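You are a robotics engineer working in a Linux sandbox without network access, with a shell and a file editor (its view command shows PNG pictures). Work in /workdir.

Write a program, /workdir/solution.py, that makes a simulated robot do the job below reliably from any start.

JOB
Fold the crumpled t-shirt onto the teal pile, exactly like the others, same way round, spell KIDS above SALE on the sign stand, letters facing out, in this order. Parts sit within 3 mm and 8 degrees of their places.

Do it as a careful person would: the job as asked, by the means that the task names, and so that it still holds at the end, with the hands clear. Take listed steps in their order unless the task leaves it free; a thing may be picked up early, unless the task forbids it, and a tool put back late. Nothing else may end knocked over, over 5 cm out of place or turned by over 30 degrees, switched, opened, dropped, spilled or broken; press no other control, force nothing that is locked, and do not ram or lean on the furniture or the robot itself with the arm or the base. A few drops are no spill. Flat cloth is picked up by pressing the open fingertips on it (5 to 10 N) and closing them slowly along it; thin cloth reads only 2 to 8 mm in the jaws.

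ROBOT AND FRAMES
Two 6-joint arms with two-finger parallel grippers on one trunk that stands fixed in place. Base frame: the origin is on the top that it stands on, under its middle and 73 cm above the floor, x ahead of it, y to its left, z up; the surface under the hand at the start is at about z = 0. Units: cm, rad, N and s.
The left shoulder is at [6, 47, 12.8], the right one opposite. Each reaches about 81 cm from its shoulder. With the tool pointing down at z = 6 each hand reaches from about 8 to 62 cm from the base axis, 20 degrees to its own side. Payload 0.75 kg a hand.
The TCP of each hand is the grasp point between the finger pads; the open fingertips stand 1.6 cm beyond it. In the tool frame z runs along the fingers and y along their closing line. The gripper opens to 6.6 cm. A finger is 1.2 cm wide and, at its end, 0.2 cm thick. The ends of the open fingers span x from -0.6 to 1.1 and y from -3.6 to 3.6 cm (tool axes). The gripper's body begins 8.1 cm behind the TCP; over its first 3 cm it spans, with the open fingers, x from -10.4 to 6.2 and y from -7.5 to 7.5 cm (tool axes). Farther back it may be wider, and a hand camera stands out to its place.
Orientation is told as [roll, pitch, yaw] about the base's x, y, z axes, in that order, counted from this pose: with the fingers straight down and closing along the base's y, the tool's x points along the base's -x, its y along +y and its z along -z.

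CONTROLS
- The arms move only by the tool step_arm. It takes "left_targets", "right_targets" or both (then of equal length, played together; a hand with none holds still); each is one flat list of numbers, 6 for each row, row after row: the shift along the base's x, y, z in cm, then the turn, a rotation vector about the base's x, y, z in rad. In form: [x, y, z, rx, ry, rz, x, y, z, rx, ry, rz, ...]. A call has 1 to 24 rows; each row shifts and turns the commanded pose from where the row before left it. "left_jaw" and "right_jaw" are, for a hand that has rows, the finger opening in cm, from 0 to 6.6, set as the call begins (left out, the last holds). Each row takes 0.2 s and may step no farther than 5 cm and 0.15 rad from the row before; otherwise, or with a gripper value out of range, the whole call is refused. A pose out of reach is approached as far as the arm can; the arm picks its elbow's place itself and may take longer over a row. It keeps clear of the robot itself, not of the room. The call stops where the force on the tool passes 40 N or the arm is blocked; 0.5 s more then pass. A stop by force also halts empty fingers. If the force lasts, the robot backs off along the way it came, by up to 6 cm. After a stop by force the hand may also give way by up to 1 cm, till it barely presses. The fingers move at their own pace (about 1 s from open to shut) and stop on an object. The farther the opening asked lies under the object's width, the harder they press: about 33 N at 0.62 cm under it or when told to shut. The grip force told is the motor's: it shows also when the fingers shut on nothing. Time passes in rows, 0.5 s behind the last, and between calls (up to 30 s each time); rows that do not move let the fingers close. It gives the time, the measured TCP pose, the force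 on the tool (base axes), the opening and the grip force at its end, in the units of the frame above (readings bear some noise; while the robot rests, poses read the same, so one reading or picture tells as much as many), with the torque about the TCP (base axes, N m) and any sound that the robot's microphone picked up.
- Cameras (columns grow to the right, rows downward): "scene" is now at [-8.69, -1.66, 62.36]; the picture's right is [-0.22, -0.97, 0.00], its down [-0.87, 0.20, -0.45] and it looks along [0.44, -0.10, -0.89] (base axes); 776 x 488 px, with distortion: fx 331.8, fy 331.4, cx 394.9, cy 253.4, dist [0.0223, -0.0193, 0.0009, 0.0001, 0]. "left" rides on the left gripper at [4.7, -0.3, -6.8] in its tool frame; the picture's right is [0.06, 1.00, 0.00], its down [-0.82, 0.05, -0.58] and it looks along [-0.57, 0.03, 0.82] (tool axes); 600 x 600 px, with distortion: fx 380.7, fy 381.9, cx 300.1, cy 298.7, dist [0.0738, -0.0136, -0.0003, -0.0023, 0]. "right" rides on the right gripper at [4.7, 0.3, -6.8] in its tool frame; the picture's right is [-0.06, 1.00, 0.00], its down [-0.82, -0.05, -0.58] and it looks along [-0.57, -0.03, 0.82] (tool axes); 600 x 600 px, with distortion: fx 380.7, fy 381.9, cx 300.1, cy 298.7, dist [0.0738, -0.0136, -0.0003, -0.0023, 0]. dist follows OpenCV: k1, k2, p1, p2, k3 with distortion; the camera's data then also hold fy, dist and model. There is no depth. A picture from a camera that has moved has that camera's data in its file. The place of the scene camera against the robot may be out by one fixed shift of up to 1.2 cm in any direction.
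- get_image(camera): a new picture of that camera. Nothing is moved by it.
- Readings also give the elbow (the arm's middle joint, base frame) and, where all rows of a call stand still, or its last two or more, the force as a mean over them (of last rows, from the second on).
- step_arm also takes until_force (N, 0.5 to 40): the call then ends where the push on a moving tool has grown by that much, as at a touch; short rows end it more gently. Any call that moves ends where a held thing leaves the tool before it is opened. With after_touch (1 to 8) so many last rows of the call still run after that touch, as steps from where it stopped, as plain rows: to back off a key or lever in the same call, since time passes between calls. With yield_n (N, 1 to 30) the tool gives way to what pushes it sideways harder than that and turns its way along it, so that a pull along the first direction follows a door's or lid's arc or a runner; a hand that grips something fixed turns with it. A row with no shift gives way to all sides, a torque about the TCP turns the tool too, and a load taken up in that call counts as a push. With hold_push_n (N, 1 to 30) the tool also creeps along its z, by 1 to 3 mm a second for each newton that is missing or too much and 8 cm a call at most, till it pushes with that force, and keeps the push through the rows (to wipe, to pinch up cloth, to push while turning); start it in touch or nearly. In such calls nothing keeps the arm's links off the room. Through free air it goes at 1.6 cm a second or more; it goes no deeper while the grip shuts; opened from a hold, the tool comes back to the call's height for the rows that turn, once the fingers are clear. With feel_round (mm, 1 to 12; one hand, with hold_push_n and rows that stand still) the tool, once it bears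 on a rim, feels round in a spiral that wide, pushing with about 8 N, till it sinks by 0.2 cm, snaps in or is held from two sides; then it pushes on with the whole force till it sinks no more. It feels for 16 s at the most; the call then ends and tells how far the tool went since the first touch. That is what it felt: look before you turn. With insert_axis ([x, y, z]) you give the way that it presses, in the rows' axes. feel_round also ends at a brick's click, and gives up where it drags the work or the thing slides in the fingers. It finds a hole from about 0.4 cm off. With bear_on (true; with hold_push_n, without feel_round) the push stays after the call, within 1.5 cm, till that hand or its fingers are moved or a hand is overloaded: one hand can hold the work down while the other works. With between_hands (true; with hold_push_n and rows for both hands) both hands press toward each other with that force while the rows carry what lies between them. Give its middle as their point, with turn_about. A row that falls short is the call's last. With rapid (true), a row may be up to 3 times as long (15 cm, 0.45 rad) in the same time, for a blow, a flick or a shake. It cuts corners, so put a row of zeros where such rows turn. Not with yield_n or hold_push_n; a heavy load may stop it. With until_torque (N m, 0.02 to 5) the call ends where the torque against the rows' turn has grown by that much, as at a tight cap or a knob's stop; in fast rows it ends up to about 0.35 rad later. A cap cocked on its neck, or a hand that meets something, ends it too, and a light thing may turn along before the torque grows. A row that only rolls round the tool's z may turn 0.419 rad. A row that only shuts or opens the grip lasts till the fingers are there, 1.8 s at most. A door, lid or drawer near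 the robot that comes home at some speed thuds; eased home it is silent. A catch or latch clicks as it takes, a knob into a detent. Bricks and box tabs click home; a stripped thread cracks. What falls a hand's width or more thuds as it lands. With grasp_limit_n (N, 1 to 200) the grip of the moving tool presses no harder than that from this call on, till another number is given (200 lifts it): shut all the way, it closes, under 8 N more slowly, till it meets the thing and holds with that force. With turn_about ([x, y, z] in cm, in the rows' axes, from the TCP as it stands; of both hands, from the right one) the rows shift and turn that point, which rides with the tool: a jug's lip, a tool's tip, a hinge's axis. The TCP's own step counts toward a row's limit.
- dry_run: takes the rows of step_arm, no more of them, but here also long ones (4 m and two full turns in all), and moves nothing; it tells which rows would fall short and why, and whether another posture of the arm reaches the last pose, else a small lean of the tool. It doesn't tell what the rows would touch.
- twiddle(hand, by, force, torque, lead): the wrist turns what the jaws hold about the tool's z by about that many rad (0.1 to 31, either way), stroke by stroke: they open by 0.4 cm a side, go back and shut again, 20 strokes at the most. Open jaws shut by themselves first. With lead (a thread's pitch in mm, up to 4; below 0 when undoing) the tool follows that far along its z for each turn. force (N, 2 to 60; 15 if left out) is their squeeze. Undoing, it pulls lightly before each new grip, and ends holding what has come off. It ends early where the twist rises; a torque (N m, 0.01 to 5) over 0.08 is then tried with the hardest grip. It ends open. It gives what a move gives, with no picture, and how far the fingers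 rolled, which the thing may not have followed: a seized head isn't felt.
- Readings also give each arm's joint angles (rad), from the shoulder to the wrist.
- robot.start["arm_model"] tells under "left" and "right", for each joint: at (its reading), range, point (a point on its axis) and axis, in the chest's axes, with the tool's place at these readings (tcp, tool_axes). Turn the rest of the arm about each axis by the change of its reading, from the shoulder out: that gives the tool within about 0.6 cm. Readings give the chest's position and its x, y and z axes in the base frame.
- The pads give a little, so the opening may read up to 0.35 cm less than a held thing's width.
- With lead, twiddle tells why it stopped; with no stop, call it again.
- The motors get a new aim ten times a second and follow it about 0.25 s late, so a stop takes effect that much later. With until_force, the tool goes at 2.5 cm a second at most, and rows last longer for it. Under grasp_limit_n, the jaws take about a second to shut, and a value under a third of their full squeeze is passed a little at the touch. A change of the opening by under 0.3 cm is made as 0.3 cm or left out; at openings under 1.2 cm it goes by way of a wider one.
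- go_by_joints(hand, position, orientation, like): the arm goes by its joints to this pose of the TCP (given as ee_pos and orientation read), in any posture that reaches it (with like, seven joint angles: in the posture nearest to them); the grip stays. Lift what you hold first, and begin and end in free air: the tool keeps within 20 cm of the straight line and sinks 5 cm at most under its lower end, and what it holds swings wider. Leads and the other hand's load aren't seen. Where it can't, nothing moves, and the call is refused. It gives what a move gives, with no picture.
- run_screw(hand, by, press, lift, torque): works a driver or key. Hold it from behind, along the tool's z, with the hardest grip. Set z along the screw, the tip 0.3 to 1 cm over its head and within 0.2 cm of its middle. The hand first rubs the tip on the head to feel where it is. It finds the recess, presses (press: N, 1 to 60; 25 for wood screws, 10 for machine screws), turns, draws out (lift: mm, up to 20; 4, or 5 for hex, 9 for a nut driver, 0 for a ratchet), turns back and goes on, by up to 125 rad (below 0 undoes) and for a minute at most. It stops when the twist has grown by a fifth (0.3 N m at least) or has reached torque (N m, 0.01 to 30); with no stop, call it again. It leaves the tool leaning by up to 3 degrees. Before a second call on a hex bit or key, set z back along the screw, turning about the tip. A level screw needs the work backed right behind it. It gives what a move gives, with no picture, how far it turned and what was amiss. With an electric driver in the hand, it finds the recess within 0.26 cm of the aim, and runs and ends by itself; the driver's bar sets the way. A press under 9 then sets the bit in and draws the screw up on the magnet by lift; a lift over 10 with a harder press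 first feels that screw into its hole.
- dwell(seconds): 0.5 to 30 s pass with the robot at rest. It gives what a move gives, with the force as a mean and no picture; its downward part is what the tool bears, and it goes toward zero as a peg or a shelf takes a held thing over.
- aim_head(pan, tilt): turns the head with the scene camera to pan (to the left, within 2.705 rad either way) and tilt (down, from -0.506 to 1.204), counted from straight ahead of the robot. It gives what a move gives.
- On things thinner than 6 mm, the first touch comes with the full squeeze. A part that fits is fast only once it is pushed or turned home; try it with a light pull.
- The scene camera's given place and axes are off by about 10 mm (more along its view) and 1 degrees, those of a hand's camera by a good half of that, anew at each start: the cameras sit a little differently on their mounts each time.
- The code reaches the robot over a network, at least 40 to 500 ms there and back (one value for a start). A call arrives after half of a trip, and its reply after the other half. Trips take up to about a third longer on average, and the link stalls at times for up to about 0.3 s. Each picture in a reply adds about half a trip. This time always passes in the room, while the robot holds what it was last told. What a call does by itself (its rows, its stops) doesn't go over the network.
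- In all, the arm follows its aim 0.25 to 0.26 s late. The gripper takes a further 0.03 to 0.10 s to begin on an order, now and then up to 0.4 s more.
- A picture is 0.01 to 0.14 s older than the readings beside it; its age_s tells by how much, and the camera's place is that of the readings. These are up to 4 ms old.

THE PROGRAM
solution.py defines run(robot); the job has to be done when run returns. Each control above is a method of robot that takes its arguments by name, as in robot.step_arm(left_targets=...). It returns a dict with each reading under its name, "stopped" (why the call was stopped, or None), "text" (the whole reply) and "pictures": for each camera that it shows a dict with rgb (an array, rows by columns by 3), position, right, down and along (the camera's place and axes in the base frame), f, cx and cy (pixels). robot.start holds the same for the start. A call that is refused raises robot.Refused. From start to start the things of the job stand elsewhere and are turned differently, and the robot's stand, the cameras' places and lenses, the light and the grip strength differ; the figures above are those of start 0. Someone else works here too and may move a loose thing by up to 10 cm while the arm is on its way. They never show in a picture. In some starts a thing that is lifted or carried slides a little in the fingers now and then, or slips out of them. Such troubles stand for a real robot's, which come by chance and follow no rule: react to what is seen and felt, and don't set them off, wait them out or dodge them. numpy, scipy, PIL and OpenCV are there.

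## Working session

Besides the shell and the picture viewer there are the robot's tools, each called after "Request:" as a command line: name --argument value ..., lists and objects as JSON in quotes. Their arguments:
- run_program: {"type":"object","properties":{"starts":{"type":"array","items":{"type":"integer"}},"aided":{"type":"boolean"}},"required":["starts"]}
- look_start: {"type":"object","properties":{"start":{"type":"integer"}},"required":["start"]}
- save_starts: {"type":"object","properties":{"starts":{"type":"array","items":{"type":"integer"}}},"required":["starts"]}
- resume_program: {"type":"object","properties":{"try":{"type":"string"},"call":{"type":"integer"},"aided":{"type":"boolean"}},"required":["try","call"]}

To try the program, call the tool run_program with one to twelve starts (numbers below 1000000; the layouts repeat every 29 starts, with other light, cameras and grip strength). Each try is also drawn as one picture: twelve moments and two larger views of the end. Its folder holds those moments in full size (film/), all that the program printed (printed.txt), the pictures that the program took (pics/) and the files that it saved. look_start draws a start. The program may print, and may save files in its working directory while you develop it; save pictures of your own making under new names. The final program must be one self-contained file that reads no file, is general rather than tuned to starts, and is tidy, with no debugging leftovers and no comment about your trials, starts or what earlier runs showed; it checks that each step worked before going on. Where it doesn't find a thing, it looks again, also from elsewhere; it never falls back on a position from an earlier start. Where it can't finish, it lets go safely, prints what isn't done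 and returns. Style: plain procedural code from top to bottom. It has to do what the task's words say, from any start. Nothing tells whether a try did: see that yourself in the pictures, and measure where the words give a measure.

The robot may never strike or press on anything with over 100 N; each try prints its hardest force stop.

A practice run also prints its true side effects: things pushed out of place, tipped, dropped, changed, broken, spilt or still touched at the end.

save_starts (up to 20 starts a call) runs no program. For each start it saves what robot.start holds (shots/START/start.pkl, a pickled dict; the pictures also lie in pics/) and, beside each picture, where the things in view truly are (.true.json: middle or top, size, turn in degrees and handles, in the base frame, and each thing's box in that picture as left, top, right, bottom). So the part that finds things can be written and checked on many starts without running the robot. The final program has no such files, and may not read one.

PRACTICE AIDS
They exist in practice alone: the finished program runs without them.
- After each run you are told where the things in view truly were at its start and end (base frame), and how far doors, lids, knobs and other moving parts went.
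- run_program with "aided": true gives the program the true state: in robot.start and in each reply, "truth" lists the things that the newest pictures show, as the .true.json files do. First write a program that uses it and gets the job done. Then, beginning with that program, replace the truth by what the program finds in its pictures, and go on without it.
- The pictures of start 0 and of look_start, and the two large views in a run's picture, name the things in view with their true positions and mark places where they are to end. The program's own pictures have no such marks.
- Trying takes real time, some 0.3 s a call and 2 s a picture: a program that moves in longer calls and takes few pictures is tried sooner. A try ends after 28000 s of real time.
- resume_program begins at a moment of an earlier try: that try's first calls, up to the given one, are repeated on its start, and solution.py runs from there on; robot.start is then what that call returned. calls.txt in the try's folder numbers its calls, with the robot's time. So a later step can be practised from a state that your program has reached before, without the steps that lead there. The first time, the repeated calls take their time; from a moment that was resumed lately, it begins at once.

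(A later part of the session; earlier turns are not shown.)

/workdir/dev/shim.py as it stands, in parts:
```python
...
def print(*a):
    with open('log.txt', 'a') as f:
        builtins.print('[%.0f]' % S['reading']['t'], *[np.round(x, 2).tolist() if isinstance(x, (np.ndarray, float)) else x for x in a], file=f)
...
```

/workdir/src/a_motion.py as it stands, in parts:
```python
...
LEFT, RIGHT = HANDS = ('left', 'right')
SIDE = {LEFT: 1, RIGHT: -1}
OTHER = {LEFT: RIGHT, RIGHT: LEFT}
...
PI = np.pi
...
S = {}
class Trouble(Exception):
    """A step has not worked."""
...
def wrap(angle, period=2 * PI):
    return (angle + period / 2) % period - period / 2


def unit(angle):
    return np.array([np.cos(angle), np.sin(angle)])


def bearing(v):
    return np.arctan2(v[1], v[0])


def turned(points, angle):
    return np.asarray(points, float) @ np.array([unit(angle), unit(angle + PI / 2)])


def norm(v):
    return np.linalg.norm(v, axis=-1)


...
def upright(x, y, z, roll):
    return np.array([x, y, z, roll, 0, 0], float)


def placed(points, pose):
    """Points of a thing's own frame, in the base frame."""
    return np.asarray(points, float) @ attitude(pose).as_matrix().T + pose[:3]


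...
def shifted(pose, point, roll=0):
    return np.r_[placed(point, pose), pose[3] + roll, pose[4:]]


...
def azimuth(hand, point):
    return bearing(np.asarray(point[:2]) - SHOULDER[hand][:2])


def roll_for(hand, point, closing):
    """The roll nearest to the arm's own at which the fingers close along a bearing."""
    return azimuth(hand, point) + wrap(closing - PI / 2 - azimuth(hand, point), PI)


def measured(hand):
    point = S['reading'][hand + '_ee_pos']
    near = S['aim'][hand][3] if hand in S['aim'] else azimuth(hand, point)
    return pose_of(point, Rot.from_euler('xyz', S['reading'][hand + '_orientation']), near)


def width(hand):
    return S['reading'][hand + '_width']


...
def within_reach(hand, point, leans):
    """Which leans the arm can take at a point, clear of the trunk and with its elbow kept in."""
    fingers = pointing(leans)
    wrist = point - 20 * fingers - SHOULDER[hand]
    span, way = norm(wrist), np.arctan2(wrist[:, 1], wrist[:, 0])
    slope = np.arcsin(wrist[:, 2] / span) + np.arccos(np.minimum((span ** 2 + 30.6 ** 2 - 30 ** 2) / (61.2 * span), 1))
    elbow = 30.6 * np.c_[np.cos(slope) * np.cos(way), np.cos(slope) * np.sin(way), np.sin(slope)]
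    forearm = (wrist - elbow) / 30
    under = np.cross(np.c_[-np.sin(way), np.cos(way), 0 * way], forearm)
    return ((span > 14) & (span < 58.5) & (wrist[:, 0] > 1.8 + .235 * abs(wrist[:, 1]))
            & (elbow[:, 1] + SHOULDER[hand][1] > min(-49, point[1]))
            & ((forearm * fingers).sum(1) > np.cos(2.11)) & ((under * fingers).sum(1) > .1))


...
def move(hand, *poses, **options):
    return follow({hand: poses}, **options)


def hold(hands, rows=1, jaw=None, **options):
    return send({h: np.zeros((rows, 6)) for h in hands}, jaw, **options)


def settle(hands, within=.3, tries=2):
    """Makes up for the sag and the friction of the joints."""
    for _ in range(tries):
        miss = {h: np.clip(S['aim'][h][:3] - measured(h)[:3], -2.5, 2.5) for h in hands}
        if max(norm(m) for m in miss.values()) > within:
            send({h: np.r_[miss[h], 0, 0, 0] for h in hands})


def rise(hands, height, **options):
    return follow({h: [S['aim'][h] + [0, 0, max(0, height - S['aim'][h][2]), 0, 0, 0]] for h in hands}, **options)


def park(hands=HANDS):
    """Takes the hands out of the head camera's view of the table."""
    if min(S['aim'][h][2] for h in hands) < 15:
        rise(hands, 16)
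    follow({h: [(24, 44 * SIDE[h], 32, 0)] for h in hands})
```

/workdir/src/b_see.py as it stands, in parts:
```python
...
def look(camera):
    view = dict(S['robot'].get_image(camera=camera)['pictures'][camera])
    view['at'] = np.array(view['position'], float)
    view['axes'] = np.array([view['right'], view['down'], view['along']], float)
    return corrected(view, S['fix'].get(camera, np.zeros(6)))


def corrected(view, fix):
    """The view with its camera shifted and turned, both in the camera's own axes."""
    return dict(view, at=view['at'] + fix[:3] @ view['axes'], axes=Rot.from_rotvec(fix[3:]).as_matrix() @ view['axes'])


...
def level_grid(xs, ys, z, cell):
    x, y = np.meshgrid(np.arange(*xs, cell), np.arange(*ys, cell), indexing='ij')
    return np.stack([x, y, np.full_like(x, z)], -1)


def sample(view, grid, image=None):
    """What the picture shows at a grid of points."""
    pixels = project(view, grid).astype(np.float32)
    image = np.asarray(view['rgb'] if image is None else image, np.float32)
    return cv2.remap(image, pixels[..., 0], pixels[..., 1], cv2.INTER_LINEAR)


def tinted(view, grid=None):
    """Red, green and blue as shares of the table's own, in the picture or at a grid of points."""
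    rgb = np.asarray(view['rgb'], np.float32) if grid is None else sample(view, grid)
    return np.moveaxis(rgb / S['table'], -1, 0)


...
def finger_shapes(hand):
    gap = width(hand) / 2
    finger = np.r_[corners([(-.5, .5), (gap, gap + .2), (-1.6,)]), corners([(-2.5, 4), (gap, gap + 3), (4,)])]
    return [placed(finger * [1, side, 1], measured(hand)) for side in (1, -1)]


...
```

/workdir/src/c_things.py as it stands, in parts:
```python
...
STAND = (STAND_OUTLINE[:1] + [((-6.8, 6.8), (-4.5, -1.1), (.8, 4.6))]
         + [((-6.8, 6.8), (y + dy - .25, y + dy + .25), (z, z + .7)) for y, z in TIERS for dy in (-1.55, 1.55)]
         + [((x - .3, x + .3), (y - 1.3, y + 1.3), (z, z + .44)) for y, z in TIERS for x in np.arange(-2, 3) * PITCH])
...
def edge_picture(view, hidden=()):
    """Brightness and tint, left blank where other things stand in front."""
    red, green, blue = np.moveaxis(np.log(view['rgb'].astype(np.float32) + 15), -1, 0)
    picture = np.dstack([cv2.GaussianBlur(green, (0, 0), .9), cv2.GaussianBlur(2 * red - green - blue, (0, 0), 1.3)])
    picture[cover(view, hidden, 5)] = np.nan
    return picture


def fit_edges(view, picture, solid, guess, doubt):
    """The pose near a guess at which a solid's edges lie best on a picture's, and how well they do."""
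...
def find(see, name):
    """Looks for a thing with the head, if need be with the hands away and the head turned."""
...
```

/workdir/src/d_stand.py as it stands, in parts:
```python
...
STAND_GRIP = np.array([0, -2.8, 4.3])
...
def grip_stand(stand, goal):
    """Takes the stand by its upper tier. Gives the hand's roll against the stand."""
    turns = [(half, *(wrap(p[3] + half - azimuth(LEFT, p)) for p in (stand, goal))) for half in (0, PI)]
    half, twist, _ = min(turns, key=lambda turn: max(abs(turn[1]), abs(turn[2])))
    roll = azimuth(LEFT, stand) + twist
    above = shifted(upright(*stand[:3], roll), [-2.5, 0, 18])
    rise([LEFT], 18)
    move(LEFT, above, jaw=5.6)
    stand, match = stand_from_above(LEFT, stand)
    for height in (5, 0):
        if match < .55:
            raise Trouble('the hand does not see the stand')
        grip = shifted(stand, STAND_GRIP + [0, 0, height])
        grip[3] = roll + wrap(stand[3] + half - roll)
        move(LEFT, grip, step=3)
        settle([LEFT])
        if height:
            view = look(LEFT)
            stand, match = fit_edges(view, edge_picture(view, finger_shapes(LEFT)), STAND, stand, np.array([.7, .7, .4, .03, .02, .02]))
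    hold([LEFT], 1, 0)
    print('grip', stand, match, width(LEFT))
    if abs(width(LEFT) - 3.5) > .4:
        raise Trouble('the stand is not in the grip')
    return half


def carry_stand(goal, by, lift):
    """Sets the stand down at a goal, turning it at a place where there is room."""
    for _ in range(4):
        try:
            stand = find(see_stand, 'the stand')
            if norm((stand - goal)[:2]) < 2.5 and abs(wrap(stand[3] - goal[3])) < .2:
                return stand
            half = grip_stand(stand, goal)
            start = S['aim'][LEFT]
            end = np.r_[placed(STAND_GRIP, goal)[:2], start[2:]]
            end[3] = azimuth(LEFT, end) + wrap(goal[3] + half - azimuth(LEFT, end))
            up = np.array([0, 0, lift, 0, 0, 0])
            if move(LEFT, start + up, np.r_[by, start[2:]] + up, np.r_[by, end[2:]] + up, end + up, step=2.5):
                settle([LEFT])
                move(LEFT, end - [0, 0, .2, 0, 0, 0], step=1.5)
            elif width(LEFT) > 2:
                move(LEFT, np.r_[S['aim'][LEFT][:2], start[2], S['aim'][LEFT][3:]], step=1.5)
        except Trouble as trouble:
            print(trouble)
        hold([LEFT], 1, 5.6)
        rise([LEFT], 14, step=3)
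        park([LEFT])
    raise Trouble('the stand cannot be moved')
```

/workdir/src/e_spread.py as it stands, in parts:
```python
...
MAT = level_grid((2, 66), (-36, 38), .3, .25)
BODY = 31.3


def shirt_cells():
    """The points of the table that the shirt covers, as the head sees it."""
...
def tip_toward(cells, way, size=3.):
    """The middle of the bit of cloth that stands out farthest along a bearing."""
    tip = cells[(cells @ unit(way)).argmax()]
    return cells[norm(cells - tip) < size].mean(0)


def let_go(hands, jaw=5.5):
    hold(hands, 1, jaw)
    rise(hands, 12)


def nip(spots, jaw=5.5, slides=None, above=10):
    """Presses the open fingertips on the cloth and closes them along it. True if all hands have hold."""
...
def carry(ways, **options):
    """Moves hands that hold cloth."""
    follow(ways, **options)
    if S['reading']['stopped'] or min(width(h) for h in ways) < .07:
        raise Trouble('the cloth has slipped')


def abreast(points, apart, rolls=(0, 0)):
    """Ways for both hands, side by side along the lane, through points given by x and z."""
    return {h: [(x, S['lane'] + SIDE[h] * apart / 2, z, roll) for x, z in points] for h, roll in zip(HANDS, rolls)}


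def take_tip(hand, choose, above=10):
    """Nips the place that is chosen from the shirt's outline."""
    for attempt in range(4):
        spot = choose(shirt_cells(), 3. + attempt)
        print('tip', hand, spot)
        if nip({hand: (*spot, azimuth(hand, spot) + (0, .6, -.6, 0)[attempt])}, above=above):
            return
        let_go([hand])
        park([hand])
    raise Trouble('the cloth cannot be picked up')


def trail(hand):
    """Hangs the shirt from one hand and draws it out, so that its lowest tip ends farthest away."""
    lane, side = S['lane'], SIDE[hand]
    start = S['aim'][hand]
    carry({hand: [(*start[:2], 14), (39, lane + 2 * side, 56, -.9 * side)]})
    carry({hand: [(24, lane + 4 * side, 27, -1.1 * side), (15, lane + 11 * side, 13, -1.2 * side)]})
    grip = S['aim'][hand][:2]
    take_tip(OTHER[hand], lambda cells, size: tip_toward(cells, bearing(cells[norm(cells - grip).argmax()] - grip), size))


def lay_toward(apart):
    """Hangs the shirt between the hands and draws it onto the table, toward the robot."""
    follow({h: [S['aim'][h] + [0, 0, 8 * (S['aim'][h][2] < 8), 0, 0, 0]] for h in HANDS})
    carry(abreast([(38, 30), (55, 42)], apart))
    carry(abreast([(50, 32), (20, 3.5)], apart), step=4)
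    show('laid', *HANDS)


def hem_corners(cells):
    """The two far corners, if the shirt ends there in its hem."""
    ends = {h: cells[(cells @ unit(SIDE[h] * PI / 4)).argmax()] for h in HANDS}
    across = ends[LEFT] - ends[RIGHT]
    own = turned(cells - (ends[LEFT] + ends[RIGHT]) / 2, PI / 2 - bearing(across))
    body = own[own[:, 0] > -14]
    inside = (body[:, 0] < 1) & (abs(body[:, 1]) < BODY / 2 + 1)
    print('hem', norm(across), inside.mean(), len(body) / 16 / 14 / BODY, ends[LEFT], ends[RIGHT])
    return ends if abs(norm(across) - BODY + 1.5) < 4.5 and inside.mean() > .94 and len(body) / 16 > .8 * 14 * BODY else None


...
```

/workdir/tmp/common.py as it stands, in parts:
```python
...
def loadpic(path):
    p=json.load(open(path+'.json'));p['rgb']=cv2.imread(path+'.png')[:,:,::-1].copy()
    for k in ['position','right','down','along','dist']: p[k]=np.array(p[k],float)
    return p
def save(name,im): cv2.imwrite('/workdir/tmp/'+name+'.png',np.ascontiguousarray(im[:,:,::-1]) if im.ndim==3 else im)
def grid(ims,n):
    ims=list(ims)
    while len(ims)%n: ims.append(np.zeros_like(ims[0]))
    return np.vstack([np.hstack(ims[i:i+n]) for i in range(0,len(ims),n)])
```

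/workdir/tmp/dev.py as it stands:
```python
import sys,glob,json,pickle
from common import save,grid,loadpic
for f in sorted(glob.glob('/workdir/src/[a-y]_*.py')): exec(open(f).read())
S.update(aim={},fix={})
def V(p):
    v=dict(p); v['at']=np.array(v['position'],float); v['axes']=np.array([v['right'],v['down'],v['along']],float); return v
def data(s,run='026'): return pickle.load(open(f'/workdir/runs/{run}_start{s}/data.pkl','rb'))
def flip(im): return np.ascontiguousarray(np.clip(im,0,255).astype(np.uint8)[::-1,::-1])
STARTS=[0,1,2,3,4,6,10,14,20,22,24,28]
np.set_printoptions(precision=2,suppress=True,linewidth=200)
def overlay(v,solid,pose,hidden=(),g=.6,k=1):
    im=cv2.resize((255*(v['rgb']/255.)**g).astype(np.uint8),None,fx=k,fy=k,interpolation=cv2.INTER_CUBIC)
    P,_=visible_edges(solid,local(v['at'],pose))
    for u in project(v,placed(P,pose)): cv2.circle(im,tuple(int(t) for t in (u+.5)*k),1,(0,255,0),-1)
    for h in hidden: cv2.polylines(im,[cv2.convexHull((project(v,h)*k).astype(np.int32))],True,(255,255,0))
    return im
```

View /workdir/tmp/m.png

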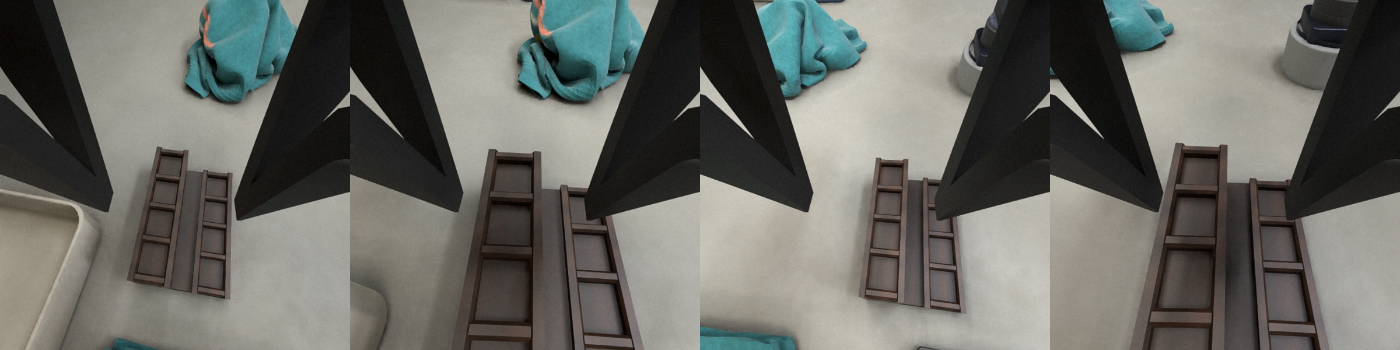

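```bash
cd /workdir && python - <<'E'
s=open('src/a_motion.py').read()
s=s.replace("(span > 14) & (span < 58.5) &","(span > 14) & (span < np.interp(point[2], (10, 45), (58.5, 54))) &")
open('src/a_motion.py','w').write(s)
s=open('src/d_stand.py').read()
a=s.index("    for height in (5, 0):"); b=s.index("    hold([LEFT], 1, 0)")
s=s[:a]+'''    for attempt in range(5):
        if match < .55:
            raise Trouble('the hand does not see the stand')
        hover = shifted(stand, STAND_GRIP + [0, 0, 4])
        hover[3] = roll + wrap(stand[3] + half - roll)
        if attempt and norm(hover[:2] - measured(LEFT)[:2]) < .25:
            break
        move(LEFT, hover, step=3)
        settle([LEFT], .15)
        view = look(LEFT)
        stand, match = fit_edges(view, edge_picture(view, finger_shapes(LEFT)), STAND, stand, np.array([.7, .7, .4, .03, .02, .02]))
    if not move(LEFT, S['aim'][LEFT] - [0, 0, 4, 0, 0, 0], step=1, until_force=20):
        raise Trouble('the fingers do not go down beside the stand')
'''+s[b:]
a=s.index("def carry_stand")
s=s[:a]+'''def carry_stand(goal, by, lift):
    """Sets the stand down at a goal, turning it at a place where there is room."""
    up = np.array([0, 0, lift, 0, 0, 0])
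    for _ in range(5):
        stand = find(see_stand, 'the stand')
        if norm((stand - goal)[:2]) < 3.2 and abs(wrap(stand[3] - goal[3])) < .25:
            return stand
        try:
            half = grip_stand(stand, goal)
            start = S['aim'][LEFT]
            end = np.r_[placed(STAND_GRIP, goal)[:2], start[2:]]
            end[3] = azimuth(LEFT, end) + wrap(goal[3] + half - azimuth(LEFT, end))
            move(LEFT, start + up, np.r_[by, start[2:]] + up, np.r_[by, end[2:]] + up, end + up, step=2.5)
            if width(LEFT) > 2:
                settle([LEFT])
                move(LEFT, np.r_[S['aim'][LEFT][:2], start[2] - .1, S['aim'][LEFT][3:]], step=1.2)
        except Trouble as trouble:
            print(trouble)
        hold([LEFT], 1, 5.6)
        rise([LEFT], 14, step=3)
        park([LEFT])
    raise Trouble('the stand cannot be moved')
'''
open('src/d_stand.py','w').write(s)

s=open('src/e_spread.py').read()
a=s.index("def take_tip")
s=s[:a]+'''def take_tip(hand, choose, above=10):
    """Nips the place that is chosen from the shirt's outline."""
    for attempt in range(4):
        spot = choose(shirt_cells(), 3. + attempt)
        if nip({hand: (*spot, azimuth(hand, spot) + (0, .6, -.6, 0)[attempt])}, above=above):
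            return
        let_go([hand])
        park([hand])
    raise Trouble('the cloth cannot be picked up')


def trail(hand):
    """Hangs the shirt from one hand and draws it out. Gives the chooser of the tip that hung lowest."""
    lane, side = S['lane'], SIDE[hand]
    carry({hand: [(*S['aim'][hand][:2], 14), (38, lane + side, 55, -.9 * side)]})
    carry({hand: [(26, lane + 13 * side, 27, -1.1 * side), (17, lane + 25 * side, 14, -1.1 * side)]})
    grip = S['aim'][hand][:2]
    return lambda cells, size: tip_toward(cells, bearing(cells[norm(cells - grip).argmax()] - grip), size)


def lay_toward(apart):
    """Hangs the shirt between the hands and draws it onto the table, toward the robot."""
    carry({h: [(*S['aim'][h][:2], 13)] for h in HANDS})
    carry(abreast([(38, 30), (55, 42)], apart))
    carry(abreast([(50, 32), (20, 3.5)], apart), step=4)


def find_hem(cells):
    """The edge that looks most like an open hem: its middle, its outward bearing and how good it is."""
    found = []
    for way in np.radians(np.arange(-180, 180, 3)):
        own = turned(cells, -way)
        low = own.min(0) - 25
        area = np.zeros((240, 240), np.float32)
        np.add.at(area, tuple(np.minimum((own - low) * 2, 239).astype(int).T), 1 / 16)
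        body, around = (cv2.boxFilter(area, -1, (across, along), anchor=(across // 2, 39), normalize=False)
                        for across, along in ((60, 40), (76, 48)))
        score = (2 * body - around) / (30 * 20)
        best = np.unravel_index(score.argmax(), score.shape)
        found.append((turned(np.add(best, (1, 0)) / 2 + low, way), way, score.max()))
    return max(found, key=lambda hem: hem[2])


def bare_hem():
    """From any heap: gets the shirt by two tips that leave its hem lying open, and lets go."""
    hand = LEFT
    take_tip(hand, lambda cells, size: tip_toward(cells, 2.4, size), above=14)
    for turn in range(4):
        choose = trail(hand)
        keep = turn > 0 and norm(choose(shirt_cells(), 3) - S['aim'][hand][:2]) > 25
        if not keep:
            let_go([hand])
            park([hand])
        hand = OTHER[hand]
        take_tip(hand, choose)
        if keep:
            break
    else:
        raise Trouble('the shirt does not hang out')
    changes = []
    while True:
        lay_toward(min(44, norm((S['aim'][LEFT] - S['aim'][RIGHT])[:3]) + 1))
        cells = shirt_cells()
        print('hem', *find_hem(cells))
        if find_hem(cells)[2] > OPEN_HEM or len(changes) == 4:
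            break
        hand = LEFT if tip_toward(cells, 0)[1] > S['lane'] else RIGHT
        hand = OTHER[hand] if changes[-2:] == [hand, hand] else hand
        changes.append(hand)
        let_go([hand])
        park([hand])
        take_tip(hand, lambda cells, size: tip_toward(cells, .6 * SIDE[hand], size))
    let_go(HANDS)
    park()


def print_shows(grid):
    red, green, blue = tinted(look('scene'), grid)
    return np.count_nonzero((blue < .65 * green) & (red > .85 * green) & (green > .3)) > 60


def lay_by_hem(cells, middle, way):
    """Lifts the shirt by its hem's corners and lays it out on its front, or else a quarter turn toward that."""
    lane, along = S['lane'], way + PI / 2
    along = along if unit(along) @ [-.4, 1] > 0 else along + PI
    ends = cells[norm(cells - middle) < 21]
    spots = {}
    for h in HANDS:
        outward, sideways = unit(way), SIDE[h] * unit(along)
        corner = ends[(ends @ (outward + sideways)).argmax()]
        near = cells[norm(cells - corner) < 5]
        spot = outward * (np.percentile(near @ outward, 90) - 1.4) + sideways * (np.percentile(near @ sideways, 90) - 1.6)
        spots[h] = (*spot, roll_for(h, spot, along))
    if not nip(spots, 4.5):
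        raise Trouble('the hem cannot be picked up')
    rolls = [spots[h][2] - wrap(along - PI / 2) for h in HANDS]

    def pair(x, y, z, turn):
        return {h: [(*(unit(PI / 2 + turn) * SIDE[h] * 13.7 + (x, y)), z, azimuth(h, (x, y)) + np.clip(roll + turn - azimuth(h, (x, y)), -2.5, 2.5))]
                for h, roll in zip(HANDS, rolls)}

    turn = wrap(along - PI / 2)
    for step in (pair(*middle, 14, turn), pair(38, lane, 32, turn / 2), pair(36, lane, 47, 0)):
        carry(step)
    if print_shows(np.roll(level_grid((lane - 12, lane + 12), (6, 34), 36, .25), 1, -1)):
        for step in (pair(36, lane + 6, 46, -PI / 4), pair(36, lane + 12, 42, -PI / 2), pair(36, lane + 8, 30, -PI / 2), pair(36, lane - 13, 3.5, -PI / 2)):
            carry(step)
    else:
        carry(abreast([(18, 47)], 27.4, rolls))
        carry(abreast([(18, 44), (22, 40), (47, 8), (54, 3)], 27.4, rolls), step=4.9)
    let_go(HANDS, 4)
    park()
'''
s=s.replace("BODY = 31.3\n","BODY = 31.3\nOPEN_HEM = .84\n")
open('src/e_spread.py','w').write(s)
E
cd tmp && cat > t.py <<'E'
from dev import *
import dev,time
def cells_of(run,s,k,fixrun=None):
    f=glob.glob(f'/workdir/runs/{run}_start{s}/pics/*scene.png'); f=sorted(f,key=lambda f:int(f.split('/')[-1].split('_')[0]))
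    f=f[k] if k<0 else [x for x in f if int(x.split('/')[-1].split('_')[0])==k][0]
    try: S.update(pickle.load(open(f'/workdir/runs/{run}_start{s}/S.pkl','rb'))); v=corrected(V(loadpic(f[:-4])),S['fix']['scene'])
    except FileNotFoundError:
        v=V(loadpic(f[:-4])); S['table']=np.median(sample(v,level_grid((50,64),(-25,15),0,1)),(0,1)); S['pile']=upright(32,42,0,0)
    dev.look=lambda c:v
    return shirt_cells()
if __name__=='__main__':
  for a in [('027',3,74),('027',3,110),('027',3,115),('027',7,65),('027',7,89),('027',7,105),('027',7,120),('027',7,135),('027',7,140)]+[(r,7,-1) for r in ('006','007','008','010','011','012','013','014')]:
    t=time.time(); c=cells_of(*a); m,w,q=find_hem(c); print(a,len(c)//16,m,round(np.degrees(w)),'%.2f'%q,'%.1fs'%(time.time()-t))
E
cp t.py cl.py; python t.py
```

```text
('027', 3, 74) 332 [ 31.52 -14.63] -87 0.55 0.1s
('027', 3, 110) 756 [50.6  -2.45] 6 0.91 0.2s
('027', 3, 115) 928 [50.79 -1.89] 6 0.94 0.2s
('027', 7, 65) 290 [ 28.18 -17.89] -84 0.48 0.1s
('027', 7, 89) 258 [39.24 -2.97] 6 0.41 0.1s
('027', 7, 105) 588 [43.04  1.74] 15 0.83 0.1s
('027', 7, 120) 879 [51.23 -1.95] 9 0.93 0.2s
('027', 7, 135) 509 [ 31.38 -17.96] -45 0.69 0.1s
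('027', 7, 140) 537 [ 31.11 -17.73] -45 0.71 0.1s
('006', 7, -1) 1063 [ 43.77 -12.12] -3 0.94 0.2s
('007', 7, -1) 1269 [54. -9.] 0 0.95 0.3s
('008', 7, -1) 1289 [51.   -8.25] 0 0.96 0.3s
('010', 7, -1) 502 [  9.98 -13.33] -159 0.69 0.1s
('011', 7, -1) 1316 [55.49 -8.6 ] -3 0.94 0.3s
('012', 7, -1) 1086 [ 16.74 -14.4 ] -168 0.88 0.2s
('013', 7, -1) 843 [42.25  0.5 ] 90 0.84 0.2s
('014', 7, -1) 398 [ 35.61 -12.72] 6 0.65 0.1s
```

```bash
cd /workdir/tmp; sed -i 's/OPEN_HEM = .84/OPEN_HEM = .88/' ../src/e_spread.py; python - <<'E'
from dev import *
ims=[]
def last(r,c,k=-1):
    return sorted(glob.glob(f'/workdir/runs/{r}_start7/pics/*{c}.png'),key=lambda f:int(f.split('/')[-1].split('_')[0]))[k][:-4]
for r,k,z,x,y in (('011',-1,0,33,-8),('013',-1,1,33,-8),('022',-1,2,38,-8),('025',-1,6,30,-8)):
    v=V(loadpic(last(r,'scene',k))); h=25 if r<'02' else 17
    ims.append(flip(sample(v,level_grid((x-h,x+h),(y-h,y+h),z,h/200)))[:400,:400])
ims.append(cv2.resize(flip(loadpic(last('025','left'))['rgb']),(400,400)))
for k in (-4,-3,-2): ims.append(cv2.resize(loadpic(last('022','scene',k))['rgb'][40:340,280:580],(400,400)) if k>-4 else cv2.resize(loadpic(last('025','scene',-3))['rgb'][60:360,260:560],(400,400)))
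save('m',grid(ims,4))
E
```

```text
(no output)
```

View /workdir/tmp/m.png

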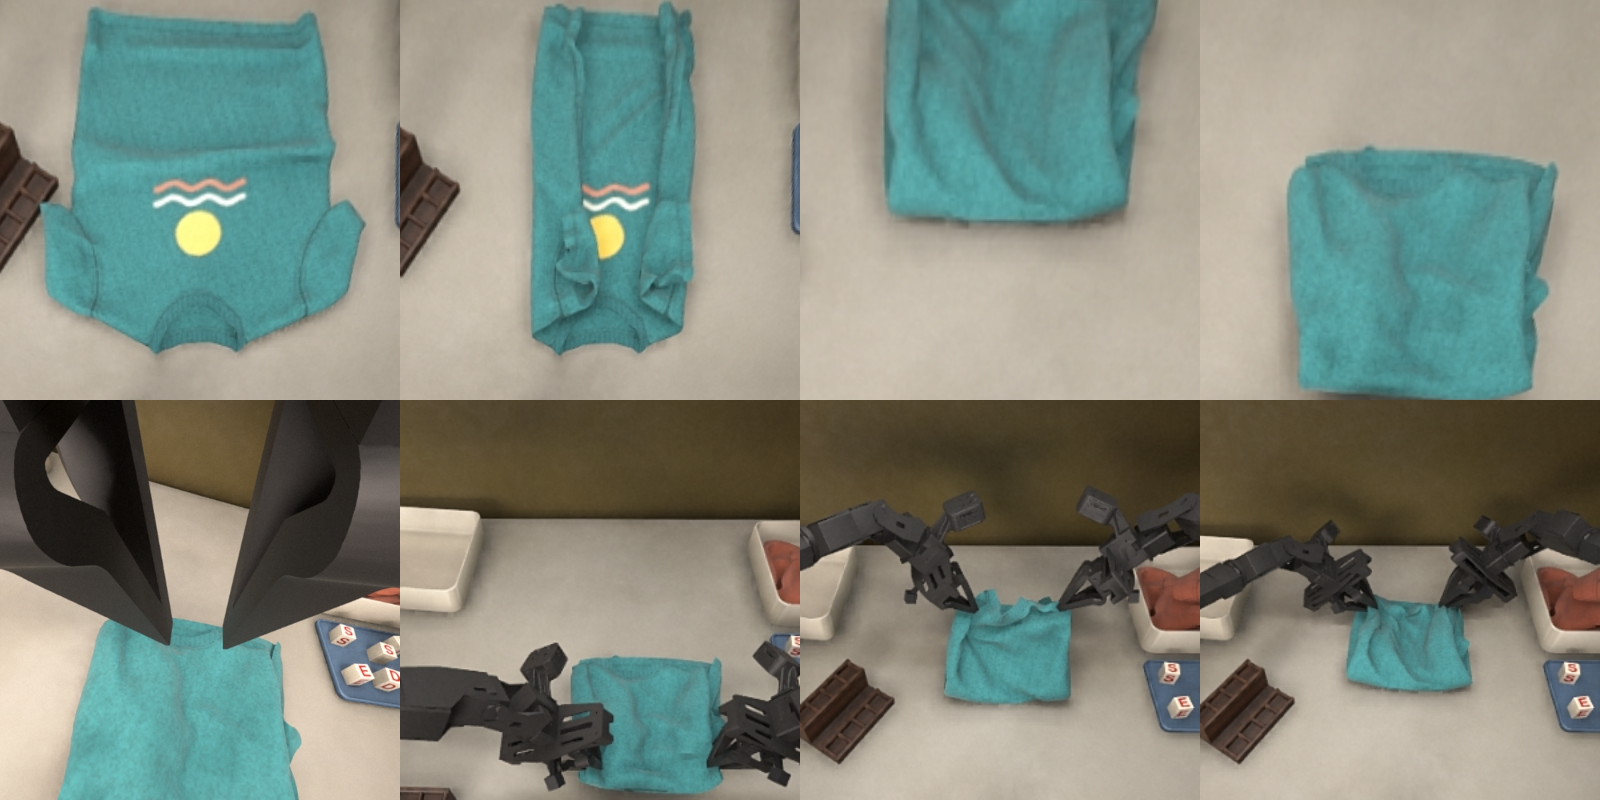

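```bash
cd /workdir/runs; for r in 011 013 022 024 025; do echo == $r; cat ${r}_start7/log.txt 2>/dev/null | cut -c1-260 | tail -9; done; cat ../dev/e21.py | sed -n 2,14p
```

```text
== 011
low t 144.9 left [53.51, 6.79, 3.15] [-0.185, -0.214, 0.019] F [0.0, -2.2, 1.9] w 0.29 29.9
low t 144.9 right [53.28, -20.56, 2.35] [-0.004, 0.016, 0.005] F [-5.6, -1.1, -0.3] w 0.36 29.5
SHORT left [53.72  7.17 12.69] [53.72  7.13 10.62] []
SHORT right [ 53.03 -20.14  12.39] [ 53.67 -20.87  10.56] []
SHORT left [25. 42. 25.] [25.7  41.74 27.67] []
SHORT right [ 25. -42.  25.] [ 25.46 -41.78  27.24] []
shirt [[54.8, -20.7, 0.2], [55.8, 6.8, 0.2], [25.7, 9.3, 0.1], [26.2, -22.4, 0.1]] [15.1, -7.1, 0.2] 0.89 2.7 [[55.7, 7.0, 1.2], [20.9, 11.8, 0.7], [20.7, -25.1, 0.5], [55.2, -21.4, 0.6]]
== 013
down t 202.4 right [24.78, -24.51, 2.48] [-0.004, -0.003, -0.002] F [1.0, 0.4, 2.0] w 4.39 0.0
shut t 205.2 right [24.78, -24.39, 2.11] [-0.002, -0.005, 0.002] F [-0.1, -0.1, 5.5] w 0.23 29.6
shirt [[56.5, -21.6, 0.4], [55.5, -1.2, 1.7], [23.3, -2.6, 1.4], [22.4, -17.7, 2.4]] [15.2, -7.7, 0.3] 0.61 3.5 [[15.6, 0.9, 0.5], [17.1, -18.1, 1.0], [57.0, -21.8, 1.2], [56.6, 2.0, 1.3]]
down t 216.8 right [52.8, -21.02, 1.84] [0.0, 0.0, 0.002] F [0.5, -0.6, 4.4] w 4.42 0.1
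shut t 219.1 right [52.6, -20.7, 1.78] [0.0, 0.0, 0.003] F [-1.8, 0.2, 5.8] w 0.34 29.9
SHORT right [ 53.  -15.2  10.6] [ 52.65 -15.62   8.63] []
shirt [[56.5, -16.1, 1.9], [55.9, -3.3, 1.6], [23.6, -2.7, 1.4], [22.4, -17.7, 2.4]] [15.4, -7.6, 0.2] 0.57 3.5 [[57.2, -0.1, 1.3], [16.0, 1.1, 0.6], [17.1, -18.0, 1.0], [56.4, -18.6, 0.2]]
== 022
down t 237.3 left [18.34, -0.53, 2.07] [0.194, -0.005, -3.14] F [-0.9, 2.8, 8.6] w 4.78 0.0
down t 237.3 right [18.11, -17.63, 2.42] [-0.194, -0.01, 3.138] F [-0.2, 1.0, 1.0] w 4.84 0.1
shut t 239.4 left [18.45, -2.77, 1.75] [0.192, -0.004, -3.142] F [-1.5, 5.4, 4.7] w 0.6 24.1
shut t 239.4 right [17.99, -15.39, 1.97] [-0.19, -0.012, 3.142] F [-1.1, -2.8, 4.5] w 0.31 29.4
low t 247.9 left [55.13, -1.81, 3.4] [-0.825, -0.117, 0.038] F [-7.3, 4.5, 1.5] w 0.57 22.4
low t 247.9 right [54.93, -15.87, 3.66] [0.689, 0.003, 0.005] F [-5.9, -2.6, -0.3] w 0.29 29.6
SHORT left [52.  5. 14.] [52.26  5.36 12.14] []
shirt [[56.9, -21.1, 0.6], [57.3, -0.5, 1.1], [48.3, -2.5, 0.8], [46.8, -17.9, 2.2]] [57.6, -5.0, 0.7] 0.32 4.7 [[38.7, 2.6, 0.9], [38.4, -18.4, 1.8], [56.9, -21.1, 0.6], [58.1, 2.5, 0.6]]
== 024
down t 308.1 left [40.92, 1.15, 2.16] [-0.199, -0.014, 0.01] F [-0.9, 1.5, 5.0] w 4.99 0.6
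down t 308.1 right [40.8, -17.37, 2.11] [0.196, -0.009, -0.011] F [0.5, -0.2, 4.4] w 4.97 0.0
shut t 310.7 left [41.23, -1.17, 2.3] [-0.201, -0.014, 0.014] F [-4.5, 6.4, 6.4] w 0.65 19.1
shut t 310.7 right [40.93, -14.94, 2.32] [0.199, -0.016, -0.017] F [-2.4, -3.5, 6.7] w 0.68 23.7
low t 317.2 left [17.23, -1.29, 5.3] [-0.372, 0.044, 0.007] F [2.8, -4.9, -1.1] w 0.62 19.0
low t 317.2 right [16.82, -16.62, 6.53] [0.393, -0.01, -0.026] F [4.0, 3.7, 2.7] w 0.65 22.2
shirt [[31.7, -18.7, 0.8], [32.0, 1.7, 1.1], [23.3, 0.2, 1.6], [22.2, -15.3, 5.2]] [31.6, -2.6, 0.7] 0.31 7.1 [[12.9, 4.9, 1.1], [13.3, -14.2, 4.6], [32.4, -18.3, 1.5], [32.8, 4.7, 0.4]]
folded teal t-shirt [7.7, -14.1, 3.1] -76.0 0
folded teal t-shirt [15.2, -9.6, 1.0] -80.0 0
== 025
up t 314.1 left [48.19, -0.24, 25.29] [-0.544, -1.007, -0.971] F [-1.0, 1.2, -2.5] w 0.62 19.2
up t 314.1 right [48.09, -16.04, 25.39] [0.565, -1.005, 0.941] F [0.5, 0.3, -3.1] w 0.62 21.7
touch t 316.6 left [39.37, -1.1, 21.44] [-0.532, -1.003, -0.985] F [5.5, -4.2, 0.2] w 0.62 18.6
touch t 316.6 right [39.16, -17.33, 22.34] [0.539, -1.014, 0.969] F [5.5, 0.9, 0.0] w 0.62 21.3
low t 321.9 left [17.52, -0.74, 6.98] [-0.592, -0.012, 0.018] F [-0.9, 4.0, 0.4] w 0.6 18.6
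low t 321.9 right [17.28, -17.09, 7.51] [0.595, -0.012, -0.014] F [1.5, -1.0, 1.5] w 0.6 21.0
shirt [[33.7, -21.6, 3.1], [34.6, -1.7, 5.2], [24.8, -3.7, 4.9], [23.5, -19.3, 5.9]] [32.9, -6.7, 4.8] 0.33 8.1 [[14.2, 1.0, 5.3], [14.5, -19.3, 5.1], [34.2, -21.6, 4.1], [35.1, 0.9, 4.1]]
folded teal t-shirt [25.8, -9.1, 3.1] -96.0 0
folded teal t-shirt [26.9, -8.3, 1.0] -94.0 0
def run(robot):
    init(robot)
    H = ('left', 'right')
    c = -8.1
    def both(l, c):
        return {'left': [(x, c + w, z, -a, lx, -ly) for x, z, w, a, lx, ly in l], 'right': [(x, c - w, z, a, lx, ly) for x, z, w, a, lx, ly in l]}
    path(both([(41, 14, 12, 0, 0, .3)], c))
    nip({'left': (40.8, c + 6.6), 'right': (40.8, c - 6.6)}, {'left': Y, 'right': -Y}, jaw=5, yaws={'left': 0, 'right': 0}, leans={'left': (0, -.2), 'right': (0, .2)}, look=True, z0=2.6)
    path(both([(40.8, 5, 7, 0, 0, .3), (40, 8.5, 7.3, 0, 0, .4)], c), step=2.5)
    pic('scene')
    c = -9.1
    path(both([(30, 8.5, 7.3, 0, 0, .4)], c), step=2)
    pic('scene')
```

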